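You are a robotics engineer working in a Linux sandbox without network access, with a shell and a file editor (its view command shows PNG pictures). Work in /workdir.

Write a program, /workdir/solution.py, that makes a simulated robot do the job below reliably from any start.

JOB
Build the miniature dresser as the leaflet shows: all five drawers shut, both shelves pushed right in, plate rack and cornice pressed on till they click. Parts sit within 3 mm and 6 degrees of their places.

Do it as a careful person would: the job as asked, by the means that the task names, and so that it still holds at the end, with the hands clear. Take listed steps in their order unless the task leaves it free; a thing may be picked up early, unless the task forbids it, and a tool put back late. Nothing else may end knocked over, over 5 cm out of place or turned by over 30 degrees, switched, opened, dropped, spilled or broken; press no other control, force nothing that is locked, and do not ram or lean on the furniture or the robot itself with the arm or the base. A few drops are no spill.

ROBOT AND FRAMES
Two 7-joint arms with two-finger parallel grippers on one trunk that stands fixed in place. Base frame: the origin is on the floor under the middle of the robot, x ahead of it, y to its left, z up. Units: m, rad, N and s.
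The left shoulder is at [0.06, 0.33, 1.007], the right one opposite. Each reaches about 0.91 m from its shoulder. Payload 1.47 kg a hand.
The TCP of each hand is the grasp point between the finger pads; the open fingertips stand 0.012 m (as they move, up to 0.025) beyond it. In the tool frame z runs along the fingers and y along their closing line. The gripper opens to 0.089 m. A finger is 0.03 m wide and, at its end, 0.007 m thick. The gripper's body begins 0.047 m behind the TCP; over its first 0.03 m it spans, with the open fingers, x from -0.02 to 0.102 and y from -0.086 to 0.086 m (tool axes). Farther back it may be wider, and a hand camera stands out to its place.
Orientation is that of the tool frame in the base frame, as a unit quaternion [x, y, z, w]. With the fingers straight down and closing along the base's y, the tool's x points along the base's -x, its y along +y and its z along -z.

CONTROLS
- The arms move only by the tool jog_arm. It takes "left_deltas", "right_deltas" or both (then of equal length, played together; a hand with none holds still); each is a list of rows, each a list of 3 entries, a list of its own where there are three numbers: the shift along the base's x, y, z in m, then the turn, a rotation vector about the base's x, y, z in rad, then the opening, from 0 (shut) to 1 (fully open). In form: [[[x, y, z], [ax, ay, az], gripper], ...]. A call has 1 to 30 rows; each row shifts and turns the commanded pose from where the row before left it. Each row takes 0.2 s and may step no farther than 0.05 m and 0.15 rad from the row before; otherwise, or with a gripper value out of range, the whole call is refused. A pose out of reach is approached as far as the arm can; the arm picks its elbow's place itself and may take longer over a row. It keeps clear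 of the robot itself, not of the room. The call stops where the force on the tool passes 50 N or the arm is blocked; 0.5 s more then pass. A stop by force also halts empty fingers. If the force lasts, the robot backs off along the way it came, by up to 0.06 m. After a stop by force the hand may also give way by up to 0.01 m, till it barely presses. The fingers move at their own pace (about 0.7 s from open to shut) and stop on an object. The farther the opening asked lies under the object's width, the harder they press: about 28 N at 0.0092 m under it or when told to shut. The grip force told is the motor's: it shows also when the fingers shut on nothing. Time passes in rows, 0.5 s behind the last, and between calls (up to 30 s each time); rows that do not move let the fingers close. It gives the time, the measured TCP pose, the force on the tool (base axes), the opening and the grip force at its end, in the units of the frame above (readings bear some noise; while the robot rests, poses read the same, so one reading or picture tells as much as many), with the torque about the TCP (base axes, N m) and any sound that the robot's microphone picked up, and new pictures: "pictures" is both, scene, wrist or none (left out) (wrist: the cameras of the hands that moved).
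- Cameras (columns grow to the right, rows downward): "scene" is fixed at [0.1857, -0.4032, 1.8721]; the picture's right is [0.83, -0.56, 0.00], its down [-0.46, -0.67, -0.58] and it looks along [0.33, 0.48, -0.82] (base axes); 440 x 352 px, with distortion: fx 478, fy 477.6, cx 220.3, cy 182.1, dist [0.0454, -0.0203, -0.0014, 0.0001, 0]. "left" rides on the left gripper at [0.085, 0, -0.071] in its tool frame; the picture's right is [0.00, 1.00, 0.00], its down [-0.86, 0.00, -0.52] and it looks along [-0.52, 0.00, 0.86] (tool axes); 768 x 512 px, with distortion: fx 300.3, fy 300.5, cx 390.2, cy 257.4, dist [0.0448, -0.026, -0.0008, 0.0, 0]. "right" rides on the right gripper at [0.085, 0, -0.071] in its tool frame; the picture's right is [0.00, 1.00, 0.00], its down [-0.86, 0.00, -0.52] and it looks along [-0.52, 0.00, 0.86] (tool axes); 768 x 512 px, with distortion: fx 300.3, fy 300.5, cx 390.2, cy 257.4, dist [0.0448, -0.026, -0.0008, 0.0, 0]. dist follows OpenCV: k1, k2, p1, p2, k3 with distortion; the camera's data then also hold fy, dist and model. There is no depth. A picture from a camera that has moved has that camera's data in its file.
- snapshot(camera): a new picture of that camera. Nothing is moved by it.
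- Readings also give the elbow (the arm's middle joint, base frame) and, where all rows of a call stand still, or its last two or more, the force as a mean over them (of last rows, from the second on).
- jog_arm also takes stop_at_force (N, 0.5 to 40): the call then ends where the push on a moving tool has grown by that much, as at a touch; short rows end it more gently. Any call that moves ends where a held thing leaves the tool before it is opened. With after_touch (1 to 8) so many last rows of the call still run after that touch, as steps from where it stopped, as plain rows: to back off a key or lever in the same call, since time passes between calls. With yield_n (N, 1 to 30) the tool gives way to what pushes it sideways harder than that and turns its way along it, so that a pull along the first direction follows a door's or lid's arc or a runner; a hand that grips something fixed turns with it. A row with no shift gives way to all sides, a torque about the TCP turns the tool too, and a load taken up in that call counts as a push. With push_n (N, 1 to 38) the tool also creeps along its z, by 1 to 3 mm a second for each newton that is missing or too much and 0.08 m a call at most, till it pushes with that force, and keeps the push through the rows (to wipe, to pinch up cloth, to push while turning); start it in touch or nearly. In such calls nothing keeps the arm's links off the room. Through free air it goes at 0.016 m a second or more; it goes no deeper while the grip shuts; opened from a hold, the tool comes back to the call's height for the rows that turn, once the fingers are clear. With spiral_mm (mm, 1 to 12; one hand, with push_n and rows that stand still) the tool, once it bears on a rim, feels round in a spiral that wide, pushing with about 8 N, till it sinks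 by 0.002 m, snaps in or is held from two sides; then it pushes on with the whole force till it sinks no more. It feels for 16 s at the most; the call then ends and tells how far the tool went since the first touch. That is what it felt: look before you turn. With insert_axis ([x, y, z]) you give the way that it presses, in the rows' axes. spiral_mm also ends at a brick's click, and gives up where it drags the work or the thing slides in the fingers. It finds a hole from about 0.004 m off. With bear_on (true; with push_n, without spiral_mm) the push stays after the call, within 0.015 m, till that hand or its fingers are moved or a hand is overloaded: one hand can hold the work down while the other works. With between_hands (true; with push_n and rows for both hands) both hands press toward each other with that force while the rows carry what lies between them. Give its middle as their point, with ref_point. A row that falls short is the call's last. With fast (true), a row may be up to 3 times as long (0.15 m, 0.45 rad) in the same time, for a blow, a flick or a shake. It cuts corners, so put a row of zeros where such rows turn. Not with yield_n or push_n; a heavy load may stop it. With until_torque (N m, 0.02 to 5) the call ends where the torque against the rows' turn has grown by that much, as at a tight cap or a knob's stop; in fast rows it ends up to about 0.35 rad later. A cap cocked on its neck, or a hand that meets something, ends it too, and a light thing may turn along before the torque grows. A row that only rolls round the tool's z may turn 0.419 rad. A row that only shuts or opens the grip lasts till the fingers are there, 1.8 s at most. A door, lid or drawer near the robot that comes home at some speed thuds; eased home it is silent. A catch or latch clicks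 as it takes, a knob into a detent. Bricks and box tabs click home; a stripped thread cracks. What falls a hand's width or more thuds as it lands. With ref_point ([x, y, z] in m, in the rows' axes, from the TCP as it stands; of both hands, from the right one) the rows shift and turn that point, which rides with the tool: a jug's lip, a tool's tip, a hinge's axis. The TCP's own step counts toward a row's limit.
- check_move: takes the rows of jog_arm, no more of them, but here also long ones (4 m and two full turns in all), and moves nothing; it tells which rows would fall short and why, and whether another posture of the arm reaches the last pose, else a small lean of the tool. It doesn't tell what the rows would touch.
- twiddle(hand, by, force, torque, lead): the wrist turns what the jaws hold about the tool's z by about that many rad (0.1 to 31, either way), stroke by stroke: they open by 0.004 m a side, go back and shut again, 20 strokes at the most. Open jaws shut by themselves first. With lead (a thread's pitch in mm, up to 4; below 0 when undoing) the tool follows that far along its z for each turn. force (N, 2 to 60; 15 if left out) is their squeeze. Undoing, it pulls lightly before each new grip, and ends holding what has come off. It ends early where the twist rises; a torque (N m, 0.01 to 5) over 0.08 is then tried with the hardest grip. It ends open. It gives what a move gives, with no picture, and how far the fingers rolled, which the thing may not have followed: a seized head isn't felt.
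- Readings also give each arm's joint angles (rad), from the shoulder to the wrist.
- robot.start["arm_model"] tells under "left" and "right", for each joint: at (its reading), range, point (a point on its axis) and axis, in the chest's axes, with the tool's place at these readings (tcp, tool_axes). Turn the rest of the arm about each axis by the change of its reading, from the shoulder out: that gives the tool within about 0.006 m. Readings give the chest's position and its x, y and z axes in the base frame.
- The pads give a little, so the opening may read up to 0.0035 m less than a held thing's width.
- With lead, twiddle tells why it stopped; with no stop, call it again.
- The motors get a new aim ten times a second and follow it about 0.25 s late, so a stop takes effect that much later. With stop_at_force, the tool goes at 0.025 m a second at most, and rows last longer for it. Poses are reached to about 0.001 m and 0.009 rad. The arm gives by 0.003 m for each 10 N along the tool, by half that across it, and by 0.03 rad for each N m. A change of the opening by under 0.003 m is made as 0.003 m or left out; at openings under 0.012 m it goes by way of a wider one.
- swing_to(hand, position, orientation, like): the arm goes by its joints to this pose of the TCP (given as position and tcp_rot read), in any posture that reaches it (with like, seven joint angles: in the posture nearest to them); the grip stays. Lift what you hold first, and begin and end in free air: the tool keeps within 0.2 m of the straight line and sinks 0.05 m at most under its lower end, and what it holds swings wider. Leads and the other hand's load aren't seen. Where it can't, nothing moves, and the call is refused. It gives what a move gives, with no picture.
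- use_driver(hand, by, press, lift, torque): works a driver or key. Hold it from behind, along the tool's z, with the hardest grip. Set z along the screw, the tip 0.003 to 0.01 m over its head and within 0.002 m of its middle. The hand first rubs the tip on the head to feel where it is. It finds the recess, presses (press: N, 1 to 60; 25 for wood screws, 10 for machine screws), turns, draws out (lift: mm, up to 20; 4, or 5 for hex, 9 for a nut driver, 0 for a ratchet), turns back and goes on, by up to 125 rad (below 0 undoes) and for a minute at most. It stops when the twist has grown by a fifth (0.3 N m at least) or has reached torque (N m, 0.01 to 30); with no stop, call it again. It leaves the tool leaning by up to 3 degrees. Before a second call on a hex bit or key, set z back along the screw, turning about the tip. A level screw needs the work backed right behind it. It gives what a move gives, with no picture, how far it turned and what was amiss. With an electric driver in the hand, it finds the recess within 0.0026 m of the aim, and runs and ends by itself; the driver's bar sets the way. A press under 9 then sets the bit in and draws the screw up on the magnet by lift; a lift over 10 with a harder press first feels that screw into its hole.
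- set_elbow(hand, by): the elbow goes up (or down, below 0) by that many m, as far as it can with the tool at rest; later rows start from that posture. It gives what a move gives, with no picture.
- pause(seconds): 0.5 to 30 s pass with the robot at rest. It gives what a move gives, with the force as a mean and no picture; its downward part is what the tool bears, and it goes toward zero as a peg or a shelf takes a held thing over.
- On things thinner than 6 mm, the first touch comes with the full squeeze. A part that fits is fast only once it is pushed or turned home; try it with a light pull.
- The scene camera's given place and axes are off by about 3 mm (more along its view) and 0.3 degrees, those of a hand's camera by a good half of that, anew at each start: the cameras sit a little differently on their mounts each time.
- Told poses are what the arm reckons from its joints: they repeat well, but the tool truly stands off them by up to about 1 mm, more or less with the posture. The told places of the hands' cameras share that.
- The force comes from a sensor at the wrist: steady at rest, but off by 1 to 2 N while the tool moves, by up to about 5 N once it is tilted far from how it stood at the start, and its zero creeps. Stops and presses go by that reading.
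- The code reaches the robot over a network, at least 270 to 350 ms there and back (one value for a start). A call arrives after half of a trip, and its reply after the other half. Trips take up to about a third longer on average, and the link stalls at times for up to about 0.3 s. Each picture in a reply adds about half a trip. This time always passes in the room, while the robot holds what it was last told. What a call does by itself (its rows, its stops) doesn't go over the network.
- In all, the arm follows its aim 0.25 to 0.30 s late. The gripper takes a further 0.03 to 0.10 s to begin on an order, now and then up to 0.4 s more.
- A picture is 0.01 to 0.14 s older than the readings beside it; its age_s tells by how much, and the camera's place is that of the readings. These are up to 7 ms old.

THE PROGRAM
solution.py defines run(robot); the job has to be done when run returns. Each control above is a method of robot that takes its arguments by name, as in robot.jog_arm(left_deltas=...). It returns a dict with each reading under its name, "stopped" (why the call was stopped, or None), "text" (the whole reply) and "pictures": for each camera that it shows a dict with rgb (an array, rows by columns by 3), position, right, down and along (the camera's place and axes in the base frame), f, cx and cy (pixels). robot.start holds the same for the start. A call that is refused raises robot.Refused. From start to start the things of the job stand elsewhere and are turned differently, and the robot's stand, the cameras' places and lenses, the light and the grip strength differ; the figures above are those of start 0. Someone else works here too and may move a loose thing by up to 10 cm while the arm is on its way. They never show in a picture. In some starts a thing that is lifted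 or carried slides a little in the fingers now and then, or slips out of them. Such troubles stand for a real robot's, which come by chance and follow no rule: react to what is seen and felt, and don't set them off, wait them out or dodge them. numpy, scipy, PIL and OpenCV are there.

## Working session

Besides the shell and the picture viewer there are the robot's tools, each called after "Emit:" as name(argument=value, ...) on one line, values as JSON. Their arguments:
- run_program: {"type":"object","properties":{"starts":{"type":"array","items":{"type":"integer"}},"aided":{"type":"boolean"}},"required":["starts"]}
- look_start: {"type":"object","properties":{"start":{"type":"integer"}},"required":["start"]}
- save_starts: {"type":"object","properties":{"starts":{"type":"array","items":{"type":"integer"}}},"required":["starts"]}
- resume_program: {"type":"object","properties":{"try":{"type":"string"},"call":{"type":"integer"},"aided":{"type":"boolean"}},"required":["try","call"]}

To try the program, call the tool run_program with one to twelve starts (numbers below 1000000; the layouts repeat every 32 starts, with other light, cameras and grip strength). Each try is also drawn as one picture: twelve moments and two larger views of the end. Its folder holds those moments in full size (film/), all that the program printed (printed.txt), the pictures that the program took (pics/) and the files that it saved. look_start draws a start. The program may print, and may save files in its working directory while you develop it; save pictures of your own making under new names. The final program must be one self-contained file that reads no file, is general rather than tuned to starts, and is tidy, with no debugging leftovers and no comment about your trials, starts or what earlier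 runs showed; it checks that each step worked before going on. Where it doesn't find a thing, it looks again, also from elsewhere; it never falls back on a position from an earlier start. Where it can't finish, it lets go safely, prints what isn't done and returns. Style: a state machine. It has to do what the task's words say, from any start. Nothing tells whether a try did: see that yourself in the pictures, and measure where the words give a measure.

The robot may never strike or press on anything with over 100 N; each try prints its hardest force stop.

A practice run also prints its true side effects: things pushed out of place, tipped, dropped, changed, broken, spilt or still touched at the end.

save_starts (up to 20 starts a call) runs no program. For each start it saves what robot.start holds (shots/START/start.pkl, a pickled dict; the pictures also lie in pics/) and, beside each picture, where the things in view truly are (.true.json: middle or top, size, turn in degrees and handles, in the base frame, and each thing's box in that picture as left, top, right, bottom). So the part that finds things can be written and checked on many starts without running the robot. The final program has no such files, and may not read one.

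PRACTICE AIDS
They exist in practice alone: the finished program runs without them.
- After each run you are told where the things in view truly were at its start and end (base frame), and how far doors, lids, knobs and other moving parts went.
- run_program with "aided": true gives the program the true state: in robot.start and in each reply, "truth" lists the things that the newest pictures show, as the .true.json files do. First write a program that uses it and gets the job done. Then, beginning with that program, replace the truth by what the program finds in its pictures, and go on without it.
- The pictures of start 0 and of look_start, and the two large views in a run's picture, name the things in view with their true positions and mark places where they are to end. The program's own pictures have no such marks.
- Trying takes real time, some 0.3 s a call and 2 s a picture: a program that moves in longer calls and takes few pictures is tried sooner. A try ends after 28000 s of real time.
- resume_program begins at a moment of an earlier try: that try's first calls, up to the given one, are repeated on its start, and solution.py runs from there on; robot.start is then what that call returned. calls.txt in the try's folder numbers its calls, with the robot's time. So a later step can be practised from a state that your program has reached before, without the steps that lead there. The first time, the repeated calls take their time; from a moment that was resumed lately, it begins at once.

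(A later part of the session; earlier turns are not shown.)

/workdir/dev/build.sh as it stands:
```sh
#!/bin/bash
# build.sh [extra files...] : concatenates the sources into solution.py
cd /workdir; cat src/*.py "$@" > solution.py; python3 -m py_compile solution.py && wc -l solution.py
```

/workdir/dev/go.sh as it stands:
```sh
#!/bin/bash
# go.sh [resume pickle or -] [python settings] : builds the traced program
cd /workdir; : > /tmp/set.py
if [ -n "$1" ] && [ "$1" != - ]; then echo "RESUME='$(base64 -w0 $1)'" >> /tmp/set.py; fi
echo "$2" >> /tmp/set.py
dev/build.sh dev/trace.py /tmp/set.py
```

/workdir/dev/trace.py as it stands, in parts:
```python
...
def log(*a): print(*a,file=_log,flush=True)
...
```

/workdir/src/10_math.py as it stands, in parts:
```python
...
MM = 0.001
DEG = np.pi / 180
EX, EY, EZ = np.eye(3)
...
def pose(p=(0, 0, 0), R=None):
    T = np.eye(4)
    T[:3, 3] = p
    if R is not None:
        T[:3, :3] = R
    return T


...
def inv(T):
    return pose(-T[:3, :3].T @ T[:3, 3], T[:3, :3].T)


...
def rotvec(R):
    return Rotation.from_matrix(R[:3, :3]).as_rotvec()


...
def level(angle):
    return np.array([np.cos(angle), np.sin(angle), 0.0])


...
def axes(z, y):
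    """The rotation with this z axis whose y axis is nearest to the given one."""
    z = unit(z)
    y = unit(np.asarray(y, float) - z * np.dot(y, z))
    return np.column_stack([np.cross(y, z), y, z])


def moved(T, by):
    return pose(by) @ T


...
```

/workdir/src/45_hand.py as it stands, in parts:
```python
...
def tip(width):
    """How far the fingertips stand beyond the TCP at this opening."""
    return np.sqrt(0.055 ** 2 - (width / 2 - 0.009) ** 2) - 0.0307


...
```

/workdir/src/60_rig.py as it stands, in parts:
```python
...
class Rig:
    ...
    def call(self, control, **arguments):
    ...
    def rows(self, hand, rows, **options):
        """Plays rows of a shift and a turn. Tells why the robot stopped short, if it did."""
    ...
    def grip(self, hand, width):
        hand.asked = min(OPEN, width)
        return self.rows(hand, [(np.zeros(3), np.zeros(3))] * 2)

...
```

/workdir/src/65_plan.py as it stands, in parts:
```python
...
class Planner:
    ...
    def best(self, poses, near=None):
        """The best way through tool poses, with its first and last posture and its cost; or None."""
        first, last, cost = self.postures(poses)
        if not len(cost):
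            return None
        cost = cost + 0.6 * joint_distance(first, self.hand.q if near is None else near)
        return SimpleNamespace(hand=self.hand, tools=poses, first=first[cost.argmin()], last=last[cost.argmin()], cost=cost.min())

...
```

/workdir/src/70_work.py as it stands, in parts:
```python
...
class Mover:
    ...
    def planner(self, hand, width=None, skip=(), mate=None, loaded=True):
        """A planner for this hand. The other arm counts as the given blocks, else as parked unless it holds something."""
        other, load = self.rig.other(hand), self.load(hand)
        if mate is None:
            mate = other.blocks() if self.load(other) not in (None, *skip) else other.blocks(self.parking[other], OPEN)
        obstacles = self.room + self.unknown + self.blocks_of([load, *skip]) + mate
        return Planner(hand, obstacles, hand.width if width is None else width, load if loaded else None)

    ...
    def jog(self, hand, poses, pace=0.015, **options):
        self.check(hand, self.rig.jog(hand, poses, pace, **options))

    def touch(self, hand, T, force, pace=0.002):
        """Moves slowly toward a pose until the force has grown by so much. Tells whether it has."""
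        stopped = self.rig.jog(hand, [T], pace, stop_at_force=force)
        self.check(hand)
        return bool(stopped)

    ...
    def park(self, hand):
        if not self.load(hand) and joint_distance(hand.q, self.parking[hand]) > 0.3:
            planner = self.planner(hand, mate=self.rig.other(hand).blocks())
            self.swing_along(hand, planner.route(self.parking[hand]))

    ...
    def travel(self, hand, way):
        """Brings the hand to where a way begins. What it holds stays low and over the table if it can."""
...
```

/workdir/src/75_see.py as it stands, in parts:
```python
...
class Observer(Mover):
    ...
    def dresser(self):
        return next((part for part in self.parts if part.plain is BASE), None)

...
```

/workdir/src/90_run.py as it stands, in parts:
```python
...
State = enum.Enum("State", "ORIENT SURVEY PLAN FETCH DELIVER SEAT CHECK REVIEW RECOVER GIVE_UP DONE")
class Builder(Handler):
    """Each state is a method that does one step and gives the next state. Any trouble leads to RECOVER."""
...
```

```bash
cd /workdir; cat $(ls -d runs/* | tail -1)/log.txt | cut -c1-260
```

```text
PLAN None call 17 t=44.2 cpu 0
FETCH left wide drawer call 17 t=44.2 cpu 0
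    move base l c1.3 pick 1,51,4.97,3.14 g[-3.  0. 79.] o67 table (0.665 0.140 0.730 y-75 t0) o67
    track v1 base  True [-0.1 -1.2 -0.2|-0.4 -0.3 -0.1] r1.25
    facing base 333 -> 456 
    closed 50.7 (51.0..51.0) [ 0.06 -0.12 -0.43]
    track v2 base left True [-0.3 -0.8 0.1|-0.6 -0.3 -0.2] r1.23
DELIVER left wide drawer call 26 t=None cpu 9
    move base l c0.2 pick - g[-2. -0. 78.] o61 table (0.665 0.140 0.730 y-75 t0) o67
    track v3 base left True [-0.3 0.1 -0.2|-0.0 0.2 -0.0] r1.23
    call 31 jog_arm STOP stopped in row 4 (left hand): the force on the tool changed by as much as was asked; the commanded pose now lies on the row's line, as far along as th [] {} [([0.2, -0.3, -0.2], 50.7), ([-0.1, 0.1, -0.3], 88.8)]
    touch 3 True moved 2.9 short 2.3 [ 0.2 -0.3 -0.2]
    track v4 base  True [0.8 0.1 -0.3|-0.2 -0.2 -0.0] r1.26
    track v4 wide drawer  True [-0.3 -0.4 -0.2|0.3 0.1 -0.4] r1.19
PLAN left wide drawer call 34 t=None cpu 11
FETCH left wide drawer call 34 t=None cpu 11
    move wide drawer l c5.9 pick 0,58,4.71,3.14 g[ 0. -7. 25.] o74 slot left 21 o68
    track v5 wide drawer  True [0.7 -0.1 -0.0|0.1 -0.2 0.4] r1.20
    facing wide drawer 66 -> 62 
    track v6 wide drawer  True [0.1 0.8 -0.0|0.1 0.1 0.0] r1.17
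    facing wide drawer 62 -> 99 
    track v6 base  True [-0.6 -0.2 0.1|-0.2 -0.2 0.0] r1.11
PLAN left wide drawer call 42 t=None cpu 18
FETCH left wide drawer call 42 t=None cpu 18
    move wide drawer l c6.1 pick 0,58,4.71,3.14 g[ 0. -7. 25.] o74 slot left 21 o68
    track v7 wide drawer  True [-0.1 -0.7 -0.2|0.0 0.2 -0.1] r1.19
    facing wide drawer 99 -> 97 
    track v8 wide drawer  True [-0.4 0.6 -0.3|-0.2 0.3 0.3] r1.14
    facing wide drawer 97 -> 99 
    track v8 base  True [0.8 0.1 0.1|-0.1 -0.3 0.1] r1.17
PLAN left wide drawer call 50 t=None cpu 23
FETCH left wide drawer call 50 t=None cpu 23
    move wide drawer l c6.1 pick 0,58,4.71,3.14 g[ 0. -7. 25.] o74 slot left 21 o74
    track v9 wide drawer  True [0.3 -0.6 -0.2|0.2 -0.1 -0.3] r1.23
    facing wide drawer 99 -> 110 
    closed 57.6 (57.7..57.7) [-0.09 -0.2  -0.29]
    track v10 wide drawer left True [-0.0 1.0 0.8|-0.5 0.0 -0.0] r1.15
    facing wide drawer 110 -> 198 
DELIVER left wide drawer call 60 t=None cpu 28
    move wide drawer l c2.5 pick - g[ 0. -8. 24.] o68 slot left 21 o74
    track v11 wide drawer left True [0.1 0.3 -0.4|-3.0 0.5 0.5] r1.13
    facing wide drawer 198 -> 380 
    track v11 base  True [0.0 -2.8 -0.6|-1.6 -0.2 -0.6] r1.05
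    measure v11 1 [1.2 -68.6 18.2|-1.5 0.6 1.4] left 69.3 aside 17.4 ang 2.2 dresser [0.0 -2.9 -0.6|-1.7 -0.2 -0.7]
    track v12 wide drawer left True [-0.0 -0.2 0.1|-0.2 -0.4 -0.4] r1.15
    track v12 base  True [-0.4 1.6 -0.7|-1.1 0.1 1.0] r1.11
    track v13 base  True [-0.9 0.2 1.0|0.2 -0.1 -0.2] r1.16
    measure v13 2 [-0.8 -51.4 -0.1|-0.8 -1.1 -1.6] left 52.2 aside 1.3 ang 2.1 dresser [-0.6 2.6 -0.0|0.6 0.3 1.0]
    track v14 wide drawer left True [-0.0 0.0 -0.0|0.1 0.0 -0.0] r1.15
    track v14 base  True [0.6 -1.9 -0.6|-1.6 -0.2 -0.5] r1.10
    track v15 base  True [-1.4 1.1 1.0|0.1 -0.1 0.3] r1.15
    measure v15 2 [-0.0 -49.9 -0.1|0.5 0.4 0.1] left 50.1 aside 0.5 ang 0.7 dresser [0.7 -1.2 -0.0|-0.6 -0.2 -0.4]
    touch 14 False moved 13.1 short 1.4 [-0.7 -1.   1.9]
    track v16 wide drawer left True [0.1 -0.3 0.0|-0.8 0.2 0.5] r1.16
    track v16 base  True [0.3 3.0 -0.2|0.2 -0.0 0.3] r1.10
    track v17 base  True [-1.3 0.4 1.0|0.1 -0.1 0.1] r1.18
    measure v17 2 [-0.3 -39.2 1.4|-2.3 0.2 0.5] left 39.4 aside 0.8 ang 2.3 dresser [0.3 3.8 0.7|1.9 0.1 0.2]
SEAT left wide drawer call 77 t=173.8 cpu 34
    push ('left', 0.3, array([ 0.69,  0.18, -0.7 ]))
    track v18 base  True [-0.3 2.3 -0.2|0.1 -0.1 -1.1] r1.20
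    touch 14 False moved 31.0 short 0.3 [ 0.2  0.1 -1. ]
CHECK left wide drawer call 87 t=196.6 cpu 38
    track v19 base  True [0.3 2.9 -0.2|0.3 -0.2 -1.2] r1.10
    gauge v19 left wide drawer True [-0.1 -0.1 -0.1|-0.4 -0.0 0.3] left 0.2 aside 0.5 ang 0.5 r1.17
PLAN left wide drawer call 91 t=None cpu 40
FETCH right wide drawer call 91 t=None cpu 40
    move wide drawer l c5.1 pick 0,58,4.97,3.14 g[ 0. -4. 33.] o74 slot left 21 o74
    track v20 wide drawer  True [-0.2 1.0 0.6|-1.1 0.3 0.0] r0.98
    facing wide drawer 6 -> 39 
    track v21 wide drawer  True [-0.6 -1.4 -0.4|1.3 0.3 1.0] r1.11
    facing wide drawer 39 -> 2 TURNED
PLAN right wide drawer call 98 t=None cpu 45
FETCH right wide drawer call 98 t=None cpu 45
    move wide drawer l c4.9 pick 0,58,4.97,3.14 g[ 0. -4. 33.] o74 slot left 21 o74
    track v22 wide drawer  True [-1.1 -0.4 -0.3|0.4 -0.1 -0.8] r1.18
    facing wide drawer 2 -> 54 
    track v23 wide drawer  True [0.2 0.3 -0.2|-0.1 -0.0 -0.1] r1.18
    facing wide drawer 54 -> 68 
PLAN right wide drawer call 104 t=None cpu 50
FETCH right wide drawer call 104 t=None cpu 50
    move wide drawer l c4.7 pick 0,58,4.97,3.14 g[ 0. -4. 33.] o74 slot left 21 o74
    track v24 wide drawer  True [-0.3 0.1 0.1|0.1 -0.0 0.0] r1.17
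    facing wide drawer 68 -> 121 
    closed 57.6 (57.7..57.7) [ 0.47 -0.42 -0.56]
    track v25 wide drawer left True [0.4 -1.0 0.7|-0.9 -0.2 0.6] r1.11
    facing wide drawer 121 -> 131 
DELIVER right wide drawer call 113 t=None cpu 55
    move wide drawer l c2.8 pick - g[-0. -4. 32.] o68 slot left 21 o74
    track v26 wide drawer left True [-0.3 0.6 -0.1|1.5 -0.2 -0.4] r1.10
    facing wide drawer 131 -> 241 
    track v26 base  True [-0.2 0.2 -0.3|0.4 -0.1 -0.0] r1.17
    measure v26 1 [-0.1 -69.1 19.2|1.2 -0.3 -0.5] left 69.9 aside 20.3 ang 1.4 dresser [-0.3 0.0 -0.1|0.1 0.1 -0.0]
    track v27 wide drawer left True [-0.0 0.2 -0.1|-0.0 -0.1 -0.2] r1.12
    facing wide drawer 241 -> 352 
    track v27 base  True [-0.1 0.3 -0.3|0.5 -0.0 0.2] r1.15
    track v28 base  True [-0.5 0.6 0.0|0.1 -0.2 0.0] r1.19
    measure v28 2 [0.4 -48.8 -1.0|0.2 -0.1 -0.4] left 49.1 aside 1.1 ang 0.5 dresser [0.1 -0.1 0.1|0.1 0.0 0.2]
    track v29 wide drawer left True [-0.2 -0.2 0.1|-0.0 0.1 0.3] r1.12
    facing wide drawer 352 -> 461 
    track v29 base  True [-0.3 0.3 -0.2|0.5 -0.0 0.0] r1.17
    track v30 base  True [-0.1 0.5 0.0|0.1 -0.2 0.1] r1.19
    measure v30 2 [0.3 -50.4 0.1|-0.0 0.4 0.2] left 50.5 aside 0.4 ang 0.5 dresser [-0.0 -0.2 0.1|-0.1 -0.0 -0.0]
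    touch 14 False moved 12.6 short 1.1 [ 0.2 -1.1  1.4]
    track v31 wide drawer left True [-0.3 -1.0 0.3|-1.1 -0.4 -0.3] r1.14
    track v31 base  True [0.1 2.9 -0.2|0.4 -0.0 0.9] r1.13
    track v32 base  True [-0.7 0.5 0.1|0.0 -0.1 -0.5] r1.16
    measure v32 2 [0.0 -39.9 0.3|-0.8 -0.6 -0.7] left 40.2 aside 0.8 ang 1.2 dresser [0.2 2.5 -0.0|-0.0 -0.0 0.5]
SEAT right wide drawer call 133 t=291.3 cpu 62
    push ('right', 0.3, array([ 0.69,  0.16, -0.7 ]))
    track v33 base  True [-1.6 7.1 0.6|0.1 -0.4 3.2] r1.20
  TROUBLE the dresser has moved call 139 v 33
RECOVER right wide drawer call 139 t=None cpu 64
PLAN right wide drawer call 139 t=None cpu 64
CHECK right wide drawer call 139 t=None cpu 64
    track v34 base  True [0.1 0.2 0.6|0.1 -0.1 0.1] r1.21
    gauge v34 right wide drawer True [0.1 -30.3 -0.4|1.0 0.4 -0.4] left 30.9 aside 0.8 ang 1.1 r0.97
SEAT right wide drawer call 143 t=None cpu 65
    push ('right', 0.2, array([ 0.68,  0.2 , -0.71]))
    track v35 base  True [-0.1 -0.0 0.6|0.0 -0.3 -0.1] r1.17
    touch 14 False moved 42.2 short 1.6 [0.2 0.  0.1]
CHECK right wide drawer call 150 t=329.1 cpu 66
    track v36 base  True [-0.2 3.4 0.5|0.1 -0.1 1.8] r1.19
    gauge v36 right wide drawer True [0.0 -0.2 0.1|0.5 0.6 0.9] left 0.9 aside 1.0 ang 1.2 r1.16
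PLAN right wide drawer call 154 t=None cpu 68
FETCH left small drawer call 154 t=None cpu 68
    move small drawer l c5.6 pick 0,37,4.71,3.14 g[ 0. -2. 30.] o53 slot left 21 o47
    track v37 small drawer  True [-0.6 -0.1 -0.3|0.7 0.4 0.6] r1.16
    facing small drawer 35 -> 66 
    track v37 small drawer  True [0.4 -0.4 -0.2|0.2 -0.1 0.2] r1.18
    track v38 small drawer  True [-0.4 0.2 -0.6|-0.0 0.3 -0.2] r1.21
    facing small drawer 66 -> 119 
    track v38 small drawer  True [-0.2 -0.3 -0.6|-0.1 -0.3 -0.5] r1.16
PLAN left small drawer call 160 t=None cpu 73
FETCH left small drawer call 160 t=None cpu 73
    move small drawer l c5.1 pick 0,37,4.71,3.14 g[ 0. -2. 30.] o53 slot left 21 o47
    track v39 small drawer  True [0.3 0.0 -0.5|0.7 -0.2 0.2] r1.17
    facing small drawer 119 -> 155 
    track v39 small drawer  True [0.2 0.2 -0.4|0.3 0.1 0.4] r1.17
    closed 37.2 (37.2..37.2) [ 0.1  -0.75 -0.43]
    track v40 small drawer left True [0.1 0.8 -0.3|0.3 -0.2 0.2] r1.13
    facing small drawer 155 -> 220 
DELIVER left small drawer call 169 t=None cpu 76
    move small drawer l c2.9 pick - g[ 0. -2. 31.] o47 slot left 21 o53
    track v41 small drawer left True [0.0 -0.7 0.6|-0.4 -0.4 -0.3] r1.06
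    facing small drawer 220 -> 242 
    track v41 base  True [1.0 -0.3 -0.4|0.4 -0.2 -0.5] r1.12
    measure v41 1 [-0.1 -69.4 21.5|-0.7 -0.4 0.1] left 69.4 aside 21.1 ang 0.8 dresser [1.0 -0.4 -1.0|0.2 -0.1 -0.5]
    track v42 small drawer left True [-0.0 -0.0 0.1|0.3 -0.0 -0.0] r1.08
    facing small drawer 242 -> 271 
    track v42 base  True [-0.1 -0.2 -0.3|-0.0 0.0 0.5] r1.08
    track v43 base  True [-0.1 1.7 1.7|0.4 -0.0 -0.2] r1.16
    measure v43 2 [0.6 -48.8 -2.0|0.6 -0.4 -0.8] left 49.2 aside 2.0 ang 1.1 dresser [-0.3 -0.4 0.2|-0.4 0.2 0.5]
    track v44 small drawer left True [0.0 -0.7 0.6|-0.2 -0.2 0.1] r1.05
    facing small drawer 271 -> 289 
    track v44 base  True [0.2 0.7 -0.4|0.3 -0.0 -0.2] r1.02
    track v45 base  True [-0.2 1.2 1.7|0.4 -0.0 -0.0] r1.16
    measure v45 2 [0.9 -50.2 0.6|-0.4 -0.1 0.0] left 50.2 aside 1.0 ang 0.5 dresser [0.1 0.7 -0.1|0.3 -0.1 -0.2]
    track v46 small drawer left True [0.0 -0.4 0.4|0.1 0.0 0.1] r1.10
    facing small drawer 289 -> 315 
    track v46 base  True [-0.1 -0.3 -0.5|0.2 0.1 0.0] r1.06
    track v47 base  True [-0.1 1.5 1.7|0.5 -0.0 -0.0] r1.17
    measure v47 2 [-0.6 -49.8 0.5|0.2 0.5 0.2] left 49.9 aside 1.1 ang 0.6 dresser [-0.1 -0.5 -0.1|-0.2 0.1 0.0]
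    track v48 small drawer left True [-0.0 -0.5 0.4|-0.1 -0.3 -0.2] r1.06
    facing small drawer 315 -> 345 
    track v48 base  True [0.2 0.1 -0.5|0.1 -0.0 0.1] r1.03
    track v49 base  True [-0.4 1.5 1.7|0.4 -0.0 -0.2] r1.15
    measure v49 2 [0.4 -49.9 -0.9|0.2 -0.1 -0.2] left 50.0 aside 1.0 ang 0.3 dresser [0.2 0.0 -0.1|-0.1 -0.1 0.1]
  TROUBLE the left small drawer can't be lined up call 189 v 49
RECOVER left small drawer call 189 t=None cpu 86
```

```bash
cd /workdir; cat > /tmp/x.py <<'E'
def exp(w):
    L,R=w.hands; rig=w.rig; D=w.dresser.T
    def err(h,T): return ((h.T[:3,3]-T[:3,3])/MM).round(2),(rotvec(h.T@inv(T))/DEG).round(2)
    w.park(L)
    T0=pose((0.6,0.3,0.86),axes(-EZ,EY)); way=w.planner(L).best([T0]); w.travel(L,way); log('swing',*err(L,T0))
    for d in [(0,0,0),(0,0,0),(0,0,1),(0,0,2),(0,0,1),(0,0,0),(1,0,0),(0,1,0),(5,0,0),(10,0,0),(20,0,0),(30,0,0),(0,0,0),(0,0,-20),(0,0,0)]:
        T=moved(T0,np.array(d)*MM); rig.jog(L,[T],0.003); e=err(L,T); rig.call('pause',seconds=0.6); log(d,*e,'after pause',*err(L,T))
    T=moved(T0,(0.02,0,0)); rig.jog(L,[T],0.002,stop_at_force=14); e=err(L,T); rig.call('pause',seconds=0.6); log('guarded',*e,*err(L,T))
    T=moved(T0,(0.04,0,0)); rig.jog(L,[T],0.002,stop_at_force=14); e=err(L,T); rig.call('pause',seconds=0.6); log('guarded',*e,*err(L,T))
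    rig.grip(R,0.006)
    Rm=axes((-0.64,0,-0.77),EY); lead=np.array([0.014*np.sign(-Rm[2,0]),0,tip(0.006)])
    T=D@pose(np.array([0.03,0.005,0.07])-Rm@lead,Rm); way=w.planner(R).best([moved(T,EZ*0.03),T]); w.travel(R,way)
    w.jog(R,[moved(T,EZ*0.004)]); log('before',R.force)
    w.touch(R,moved(T,-EZ*0.004),3); log('touch',*err(R,T),R.force)
    rig.jog(R,[moved(R.T,-EZ*0.003)],0.002); log('pressed',*err(R,T),R.force)
    rig.call('pause',seconds=1); log('pause',*err(R,T),R.force); log(rig.reply['text'])
    rig.jog(L,[T0]); log('other moved',*err(R,T),R.force)
    rig.jog(L,[moved(T0,EX*0.01)],0.002,stop_at_force=14); log('other moved',*err(R,T),R.force)
    rig.grip(L,0.05); log('other grip',*err(R,T),R.force)
    rig.jog(R,[moved(R.T,EZ*0.02)],0.005); log('up',*err(R,T),R.force)
    w.jog(R,[moved(T,EZ*0.002)]);
    try:
        rig.rows(R,[(np.zeros(3),np.zeros(3))]*10,push_n=15,bear_on=True,insert_axis=[0,0,-1]); log('bear',*err(R,T),R.force); log(rig.reply['text'][-600:])
        rig.jog(L,[T0]); log('other moved',*err(R,T),R.force)
    except Trouble as t: pass
    rig.jog(R,[moved(R.T,EZ*0.02)],0.005); log('up',*err(R,T),R.force)
    return State.DONE
Builder.on_plan=exp
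E
dev/go.sh runs/013_start0/s0154.pkl "$(cat /tmp/x.py)"; sed -n '153,155p' runs/013_start0/calls.txt; head -2 runs/013_start0/calls.txt
```

```text
2508 solution.py
153 335.6 s jog_arm
154 335.9 s snapshot
155 340.6 s jog_arm
1 3.4 s swing_to
2 3.7 s snapshot
```

Emit:
resume_program(try="runs/013_start0", call=154)

```text
start 0: the program ran to its end; ended at 395 s after 37 calls; force stops 0; side effects: none; picture: runs/014_start0/film.png
truly, at the start (base frame, m): dresser base middle [0.668, 0.123, 0.765], turned 61.0 degrees; small dresser drawer middle [0.601, 0.485, 0.738], turned 13.0 degrees; small dresser drawer middle [0.729, 0.359, 0.738], turned 89.0 degrees; small dresser drawer middle [0.709, 0.286, 0.738], turned -167.0 degrees; wide dresser drawer middle [0.605, 0.362, 0.743], turned -33.0 degrees; wide dresser drawer middle [0.586, 0.257, 0.743], turned 56.0 degrees; dresser shelf middle [0.601, -0.065, 0.748], turned -90.0 degrees; dresser shelf middle [0.659, -0.065, 0.748], turned -90.0 degrees; plate rack middle [0.74, -0.065, 0.787], turned -90.0 degrees; dresser cornice middle [0.52, 0.06, 0.739], turned 96.0 degrees; door lever middle [0.339, 0.622, 1.021], turned to -0.0 degrees (shut 0.0, open 40.0); eared end slat middle [0.626, -0.219, 0.744], turned -90.0 degrees
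truly, at the end (base frame, m): dresser base middle [0.701, 0.148, 0.765], turned -79.0 degrees; small dresser drawer middle [0.601, 0.485, 0.738], turned 13.0 degrees; small dresser drawer middle [0.729, 0.359, 0.738], turned 89.0 degrees; small dresser drawer middle [0.709, 0.286, 0.738], turned -167.0 degrees; wide dresser drawer middle [0.598, 0.35, 0.743], turned -33.0 degrees; wide dresser drawer middle [0.657, 0.17, 0.75], turned -79.0 degrees; dresser shelf middle [0.601, -0.065, 0.748], turned -90.0 degrees; dresser shelf middle [0.659, -0.065, 0.748], turned -90.0 degrees; plate rack middle [0.74, -0.065, 0.787], turned -90.0 degrees; dresser cornice middle [0.52, 0.06, 0.739], turned 96.0 degrees; dresser leaflet middle [0.88, 0.204, 0.863], turned -89.0 degrees; eared end slat middle [0.626, -0.219, 0.744], turned -90.0 degrees; eared end slat middle [0.74, -0.219, 0.744], turned -90.0 degrees; eared end slat middle [0.626, -0.255, 0.744], turned -90.0 degrees; eared end slat middle [0.74, -0.255, 0.744], turned -90.0 degrees; eared end slat middle [0.626, -0.291, 0.744], turned -90.0 degrees
truly, parts that move: door lever turns from 0 (shut) to 40 (open) degrees: -0 at the start, -0 to -0 on the way, -0 at the end
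2476, in run
    try: w.run()
         ~~~~~^^
  File "solution.py", line 2220, in run
    state = getattr(self, "on_" + state.name.lower())()
  File "solution.py", line 2492, in exp
    T=D@pose(np.array([0.03,0.005,0.07])-Rm@lead,Rm); way=w.planner(R).best([moved(T,EZ*0.03),T]); w.travel(R,way)
                                                                                                   ~~~~~~~~^^^^^^^
  File "solution.py", line 1355, in travel
    self.make_way(hand, way)
    ~~~~~~~~~~~~~^^^^^^^^^^^
  File "solution.py", line 1319, in make_way
    ahead = np.linspace(way.first, way.last, 4)
                        ^^^^^^^^^
AttributeError: 'NoneType' object has no attribute 'first'

filled 2 cpu 0 calls 191 views 0
```

```bash
cd /workdir; cat $(ls -d runs/* | tail -1)/log.txt | cut -c1-300 | grep -v -e '^left_' -e joint -e elbow -e chest
```

```text
swing [-0.6 -0.3 -0.4] [0.   0.23 0.  ]
(0, 0, 0) [0.9 0.4 0.2] [0.   0.11 0.11] after pause [0.9 0.3 0.2] [0.   0.11 0.11]
(0, 0, 0) [ 0.  -0.4  0.5] [0.   0.11 0.11] after pause [ 0.  -0.4  0.5] [0.   0.11 0.11]
(0, 0, 1) [-0.9  0.2 -0.4] [ 0.11 -0.57  0.11] after pause [-0.9  0.3 -0.4] [ 0.11 -0.57  0.11]
(0, 0, 2) [ 0.5  0.3 -0.1] [ 0.    0.11 -0.46] after pause [ 0.4  0.2 -0.2] [ 0.    0.11 -0.46]
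(0, 0, 1) [ 0.2 -0.5  0.1] [0.   0.11 0.11] after pause [ 0.3 -0.4  0.2] [0.   0.11 0.11]
(0, 0, 0) [-0.8  0.2  0. ] [0.   0.11 0.11] after pause [-0.7  0.2  0.1] [0.   0.11 0.11]
(1, 0, 0) [1.2 0.2 0.2] [0.   0.11 0.11] after pause [1.2 0.1 0.3] [0.   0.11 0.11]
(0, 1, 0) [-1.1  0.1 -0.5] [-0.34 -0.34 -0.46] after pause [-0.9  0.3 -0.5] [-0.34 -0.34 -0.34]
(5, 0, 0) [0.3 0.3 0.3] [0.   0.11 0.11] after pause [0.3 0.3 0.4] [0.   0.11 0.11]
(10, 0, 0) [ 0.7 -0.7 -0.3] [0.   0.11 0.11] after pause [ 0.6 -0.7 -0.3] [0.   0.11 0.11]
(20, 0, 0) [-0.5  0.2  0.2] [ 0.34 -0.23  0.11] after pause [-0.6  0.1  0.3] [ 0.34 -0.23  0.11]
(30, 0, 0) [ 0.2  0.2 -0.4] [-0.11  0.   -0.34] after pause [ 0.1  0.3 -0.4] [-0.11  0.   -0.34]
(0, 0, 0) [0.3 0.1 0.2] [0.   0.   0.11] after pause [0.4 0.  0.1] [0.   0.   0.11]
(0, 0, -20) [-0.4 -0.3 -0.6] [0.   0.11 0.11] after pause [-0.3 -0.3 -0.4] [0.   0.   0.11]
(0, 0, 0) [-0.5  0.6  0. ] [0.   0.   0.11] after pause [-0.5  0.6 -0.1] [0.   0.   0.11]
guarded [ 0.7 -0.4  0.2] [-0.11  0.11 -0.46] [ 0.7 -0.4  0.3] [-0.11  0.   -0.46]
guarded [ 0.1 -0.5 -0.1] [-0.11  0.    0.11] [ 0.  -0.5 -0.1] [-0.11  0.    0.11]
Traceback (most recent call last):
  File "solution.py", line 2476, in run
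    try: w.run()
         ~~~~~^^
  File "solution.py", line 2220, in run
    state = getattr(self, "on_" + state.name.lower())()
  File "solution.py", line 2492, in exp
    T=D@pose(np.array([0.03,0.005,0.07])-Rm@lead,Rm); way=w.planner(R).best([moved(T,EZ*0.03),T]); w.travel(R,way)
                                                                                                   ~~~~~~~~^^^^^^^
  File "solution.py", line 1355, in travel
    self.make_way(hand, way)
    ~~~~~~~~~~~~~^^^^^^^^^^^
  File "solution.py", line 1319, in make_way
    ahead = np.linspace(way.first, way.last, 4)
                        ^^^^^^^^^
AttributeError: 'NoneType' object has no attribute 'first'
```

```bash
cd /workdir; cat > /tmp/x.py <<'E'
def exp(w):
    L,R=w.hands; rig=w.rig; D=w.dresser.T
    def err(h,T): return ((h.T[:3,3]-T[:3,3])/MM).round(2),(rotvec(h.T@inv(T))/DEG).round(2)
    T0=pose((0.6,0.3,0.86),axes(-EZ,EY)); way=w.planner(L).best([T0]); w.travel(L,way); log('swing',*err(L,T0))
    T=T0; Z=np.zeros(3)
    for d in [(0,0,0)]*5+[(0.5,0,0)]*5+[(0,0,0.5)]*5+[(5,0,0)]*5+[(-5,0,0)]*3:
        d=np.array(d)*MM; T=moved(T,d); rig.rows(L,[(d,Z),(Z,Z)]); log(d/MM,*err(L,T))
    for d in [(5,0,0)]*4:
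        d=np.array(d)*MM; T=moved(T,d); rig.rows(L,[(d,Z)]+[(Z,Z)]*8); log('long',d/MM,*err(L,T))
    for i in range(3): rig.rows(R,[(Z,Z)]); log('other',*err(L,T))
    w.park(L); L,R=R,L
    rig.grip(R,0.006)
    best=None
    for az in range(0,360,30):
        Rm=axes(level(az*DEG)*0.64-EZ*0.77,level(az*DEG+np.pi/2)); lead=np.array([0.014*np.sign(-Rm[2,0]),0,tip(0.006)])
        T=D@pose(np.array([0.0,0.0,0.07])-Rm@lead,Rm); way=w.planner(R).best([moved(T,EZ*0.03),T])
        if way and (not best or way.cost<best.cost): best=way
    T=best.tools[1]; w.travel(R,best); T0=L.T
    w.jog(R,[moved(T,EZ*0.004)]); log('before',R.force)
    w.touch(R,moved(T,-EZ*0.004),3); log('touch',*err(R,T),R.force)
    rig.jog(R,[moved(R.T,-EZ*0.003)],0.002); log('pressed',*err(R,T),R.force)
    rig.call('pause',seconds=1); log('pause',*err(R,T),R.force); log(rig.reply['text'])
    rig.jog(L,[moved(T0,EZ*0.01)]); log('other moved',*err(R,T),R.force)
    rig.jog(L,[moved(T0,EX*0.01)],0.002,stop_at_force=14); log('other moved',*err(R,T),R.force)
    rig.grip(L,0.05); log('other grip',*err(R,T),R.force)
    rig.jog(R,[moved(R.T,EZ*0.02)],0.005); log('up',*err(R,T),R.force)
    w.jog(R,[moved(T,EZ*0.002)]);
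    try:
        rig.rows(R,[(np.zeros(3),np.zeros(3))]*10,push_n=15,bear_on=True,insert_axis=[0,0,-1]); log('bear',*err(R,T),R.force); log(rig.reply['text'][-600:])
        rig.jog(L,[T0]); log('other moved',*err(R,T),R.force)
    except Trouble as t: pass
    rig.jog(R,[moved(R.T,EZ*0.02)],0.005); log('up',*err(R,T),R.force)
    return State.DONE
Builder.on_plan=exp
E
dev/go.sh runs/012_start0/s0017.pkl "$(cat /tmp/x.py)"
```

```text
2514 solution.py
```

Emit:
resume_program(try="runs/012_start0", call=17)

```text
start 0: the program ran to its end; ended at 122 s after 48 calls; force stops 0; side effects: none; picture: runs/015_start0/film.png
truly, at the start (base frame, m): dresser base middle [0.668, 0.123, 0.765], turned 61.0 degrees; small dresser drawer middle [0.601, 0.485, 0.738], turned 13.0 degrees; small dresser drawer middle [0.729, 0.359, 0.738], turned 89.0 degrees; small dresser drawer middle [0.709, 0.286, 0.738], turned -167.0 degrees; wide dresser drawer middle [0.605, 0.362, 0.743], turned -33.0 degrees; wide dresser drawer middle [0.586, 0.257, 0.743], turned 56.0 degrees; dresser shelf middle [0.601, -0.065, 0.748], turned -90.0 degrees; dresser shelf middle [0.659, -0.065, 0.748], turned -90.0 degrees; plate rack middle [0.74, -0.065, 0.787], turned -90.0 degrees; dresser cornice middle [0.52, 0.06, 0.739], turned 96.0 degrees; door lever middle [0.339, 0.622, 1.021], turned to -0.0 degrees (shut 0.0, open 40.0); eared end slat middle [0.626, -0.219, 0.744], turned -90.0 degrees
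truly, at the end (base frame, m): dresser base middle [0.668, 0.123, 0.765], turned 61.0 degrees; small dresser drawer middle [0.601, 0.485, 0.738], turned 13.0 degrees; small dresser drawer middle [0.729, 0.359, 0.738], turned 89.0 degrees; small dresser drawer middle [0.709, 0.286, 0.738], turned -167.0 degrees; wide dresser drawer middle [0.605, 0.362, 0.743], turned -33.0 degrees; wide dresser drawer middle [0.586, 0.257, 0.743], turned 56.0 degrees; dresser shelf middle [0.601, -0.065, 0.748], turned -90.0 degrees; dresser shelf middle [0.659, -0.065, 0.748], turned -90.0 degrees; plate rack middle [0.74, -0.065, 0.787], turned -90.0 degrees; dresser cornice middle [0.52, 0.06, 0.739], turned 96.0 degrees; eared end slat middle [0.626, -0.219, 0.744], turned -90.0 degrees; eared end slat middle [0.626, -0.255, 0.744], turned -90.0 degrees; eared end slat middle [0.626, -0.291, 0.744], turned -90.0 degrees; dresser leaflet middle [0.88, 0.204, 0.863], turned -89.0 degrees; eared end slat middle [0.74, -0.219, 0.744], turned -90.0 degrees; eared end slat middle [0.74, -0.255, 0.744], turned -90.0 degrees
truly, parts that move: door lever turns from 0 (shut) to 40 (open) degrees: -0 at the start, -0 to -0 on the way, -0 at the end
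filled 0 cpu 1 calls 65 views 0
```

```bash
cd /workdir; cat $(ls -d runs/* | tail -1)/log.txt | cut -c1-400 | grep -v -e '^left_[ptg]' -e '^right_' -e joint -e elbow -e chest
```

```text
swing [ 0.1  0.2 -0.1] [-0.11  0.23  0.  ]
[0. 0. 0.] [-0.1  0.3 -0.1] [0.   0.11 0.  ]
[0. 0. 0.] [-0.1  0.3  0. ] [0.   0.11 0.  ]
[0. 0. 0.] [-0.1  0.3 -0.1] [0.   0.11 0.  ]
[0. 0. 0.] [-0.1  0.3  0. ] [0.   0.11 0.  ]
[0. 0. 0.] [-0.1  0.3  0. ] [0.   0.11 0.  ]
[0.5 0.  0. ] [ 0.2 -0.4  0.2] [0.   0.11 0.  ]
[0.5 0.  0. ] [-0.3 -0.5  0.3] [0.   0.11 0.  ]
[0.5 0.  0. ] [-0.3  0.5  0.1] [0.   0.11 0.  ]
[0.5 0.  0. ] [0.3 0.  0.3] [0.   0.11 0.  ]
[0.5 0.  0. ] [-0.2  0.   0.3] [0.   0.11 0.  ]
[0.  0.  0.5] [-0.2  0.  -0.2] [0.   0.11 0.  ]
[0.  0.  0.5] [-0.4  0.   0.4] [0.   0.11 0.  ]
[0.  0.  0.5] [-0.4  0.  -0.2] [0.   0.11 0.  ]
[0.  0.  0.5] [-0.5  0.1  0.1] [0.   0.11 0.  ]
[0.  0.  0.5] [-0.6  0.  -0.5] [0.   0.11 0.  ]
[5. 0. 0.] [-0.1  0.1 -0.3] [-0.11  0.11  0.  ]
[5. 0. 0.] [-0.5 -0.3 -0.4] [-0.11  0.11  0.  ]
[5. 0. 0.] [-0.1 -0.2 -0.3] [0.   0.11 0.  ]
[5. 0. 0.] [-0.1  0.3 -0.1] [-0.11  0.11  0.  ]
[5. 0. 0.] [-0.2 -0.5  0.2] [0.   0.11 0.  ]
[-5.  0.  0.] [-0.2  0.3 -0.2] [0.   0.11 0.  ]
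[-5.  0.  0.] [ 0.5 -0.4  0. ] [0.   0.11 0.  ]
[-5.  0.  0.] [-0.2  0.5 -0.3] [0.   0.11 0.  ]
long [5. 0. 0.] [-0.2 -0.3 -0.3] [0.   0.11 0.  ]
long [5. 0. 0.] [ 0.  -0.1  0. ] [0.   0.11 0.  ]
long [5. 0. 0.] [-0.3  0.3  0.1] [0.   0.11 0.  ]
long [5. 0. 0.] [-0.3  0.3  0.1] [0.   0.11 0.  ]
other [-0.2  0.3  0.1] [0.   0.11 0.  ]
other [-0.2  0.3  0.1] [0.   0.11 0.  ]
other [-0.2  0.3  0.1] [0.   0.11 0.  ]
before [ 0.6  0.1 -0.6]
    call 55 jog_arm STOP stopped in row 5 (left hand): the force on the tool changed by as much as was asked; the commanded pose now lies on the row's line, as far along as th [] {} [([0.6, 0.1, -0.3], 5.1), ([0.2, 0.2, 0.2], 88.8)]
    touch 3 True moved 2.8 short 5.1 [ 0.6  0.1 -0.3]
touch [ 0.63 -0.1   1.09] [-0.54  0.09 -0.34] [ 0.6  0.1 -0.3]
pressed [ 0.63 -0.3   1.09] [-0.41  0.01 -0.31] [-1.5  0.9  4. ]
pause [ 0.63 -0.3   1.09] [-0.41  0.01 -0.31] [-1.49  0.86  3.97]
time: 106.2
left_ft_force: [-1.5, 0.9, 3.9]
left_mean force: [-1.49, 0.86, 3.97]
left_ft_torque: [0.11, 0.01, 0.03]
other moved [ 0.63 -0.3   1.09] [-0.41  0.01 -0.31] [-1.4  0.9  4. ]
other moved [ 0.63 -0.3   1.09] [-0.41  0.01 -0.31] [-1.5  0.9  4. ]
other grip [ 0.63 -0.3   1.09] [-0.41  0.01 -0.31] [-1.54  0.91  4.01]
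up [ 0.53 -0.2  17.59] [-0.54  0.09 -0.34] [ 0.8  0.2 -1.1]
bear [ 0.83 -1.1   1.19] [-0.1  -0.47  0.26] [-5.71  1.57 13.53]
 1.827, -0.841, 0.511, -1.4]
other moved [ 0.93 -1.2   1.29] [-0.1  -0.47  0.26] [-6.4  1.7 15.5]
up [ 0.63  0.3  10.69] [ 0.18 -0.13  0.26] [ 0.2  0.2 -0.8]
```

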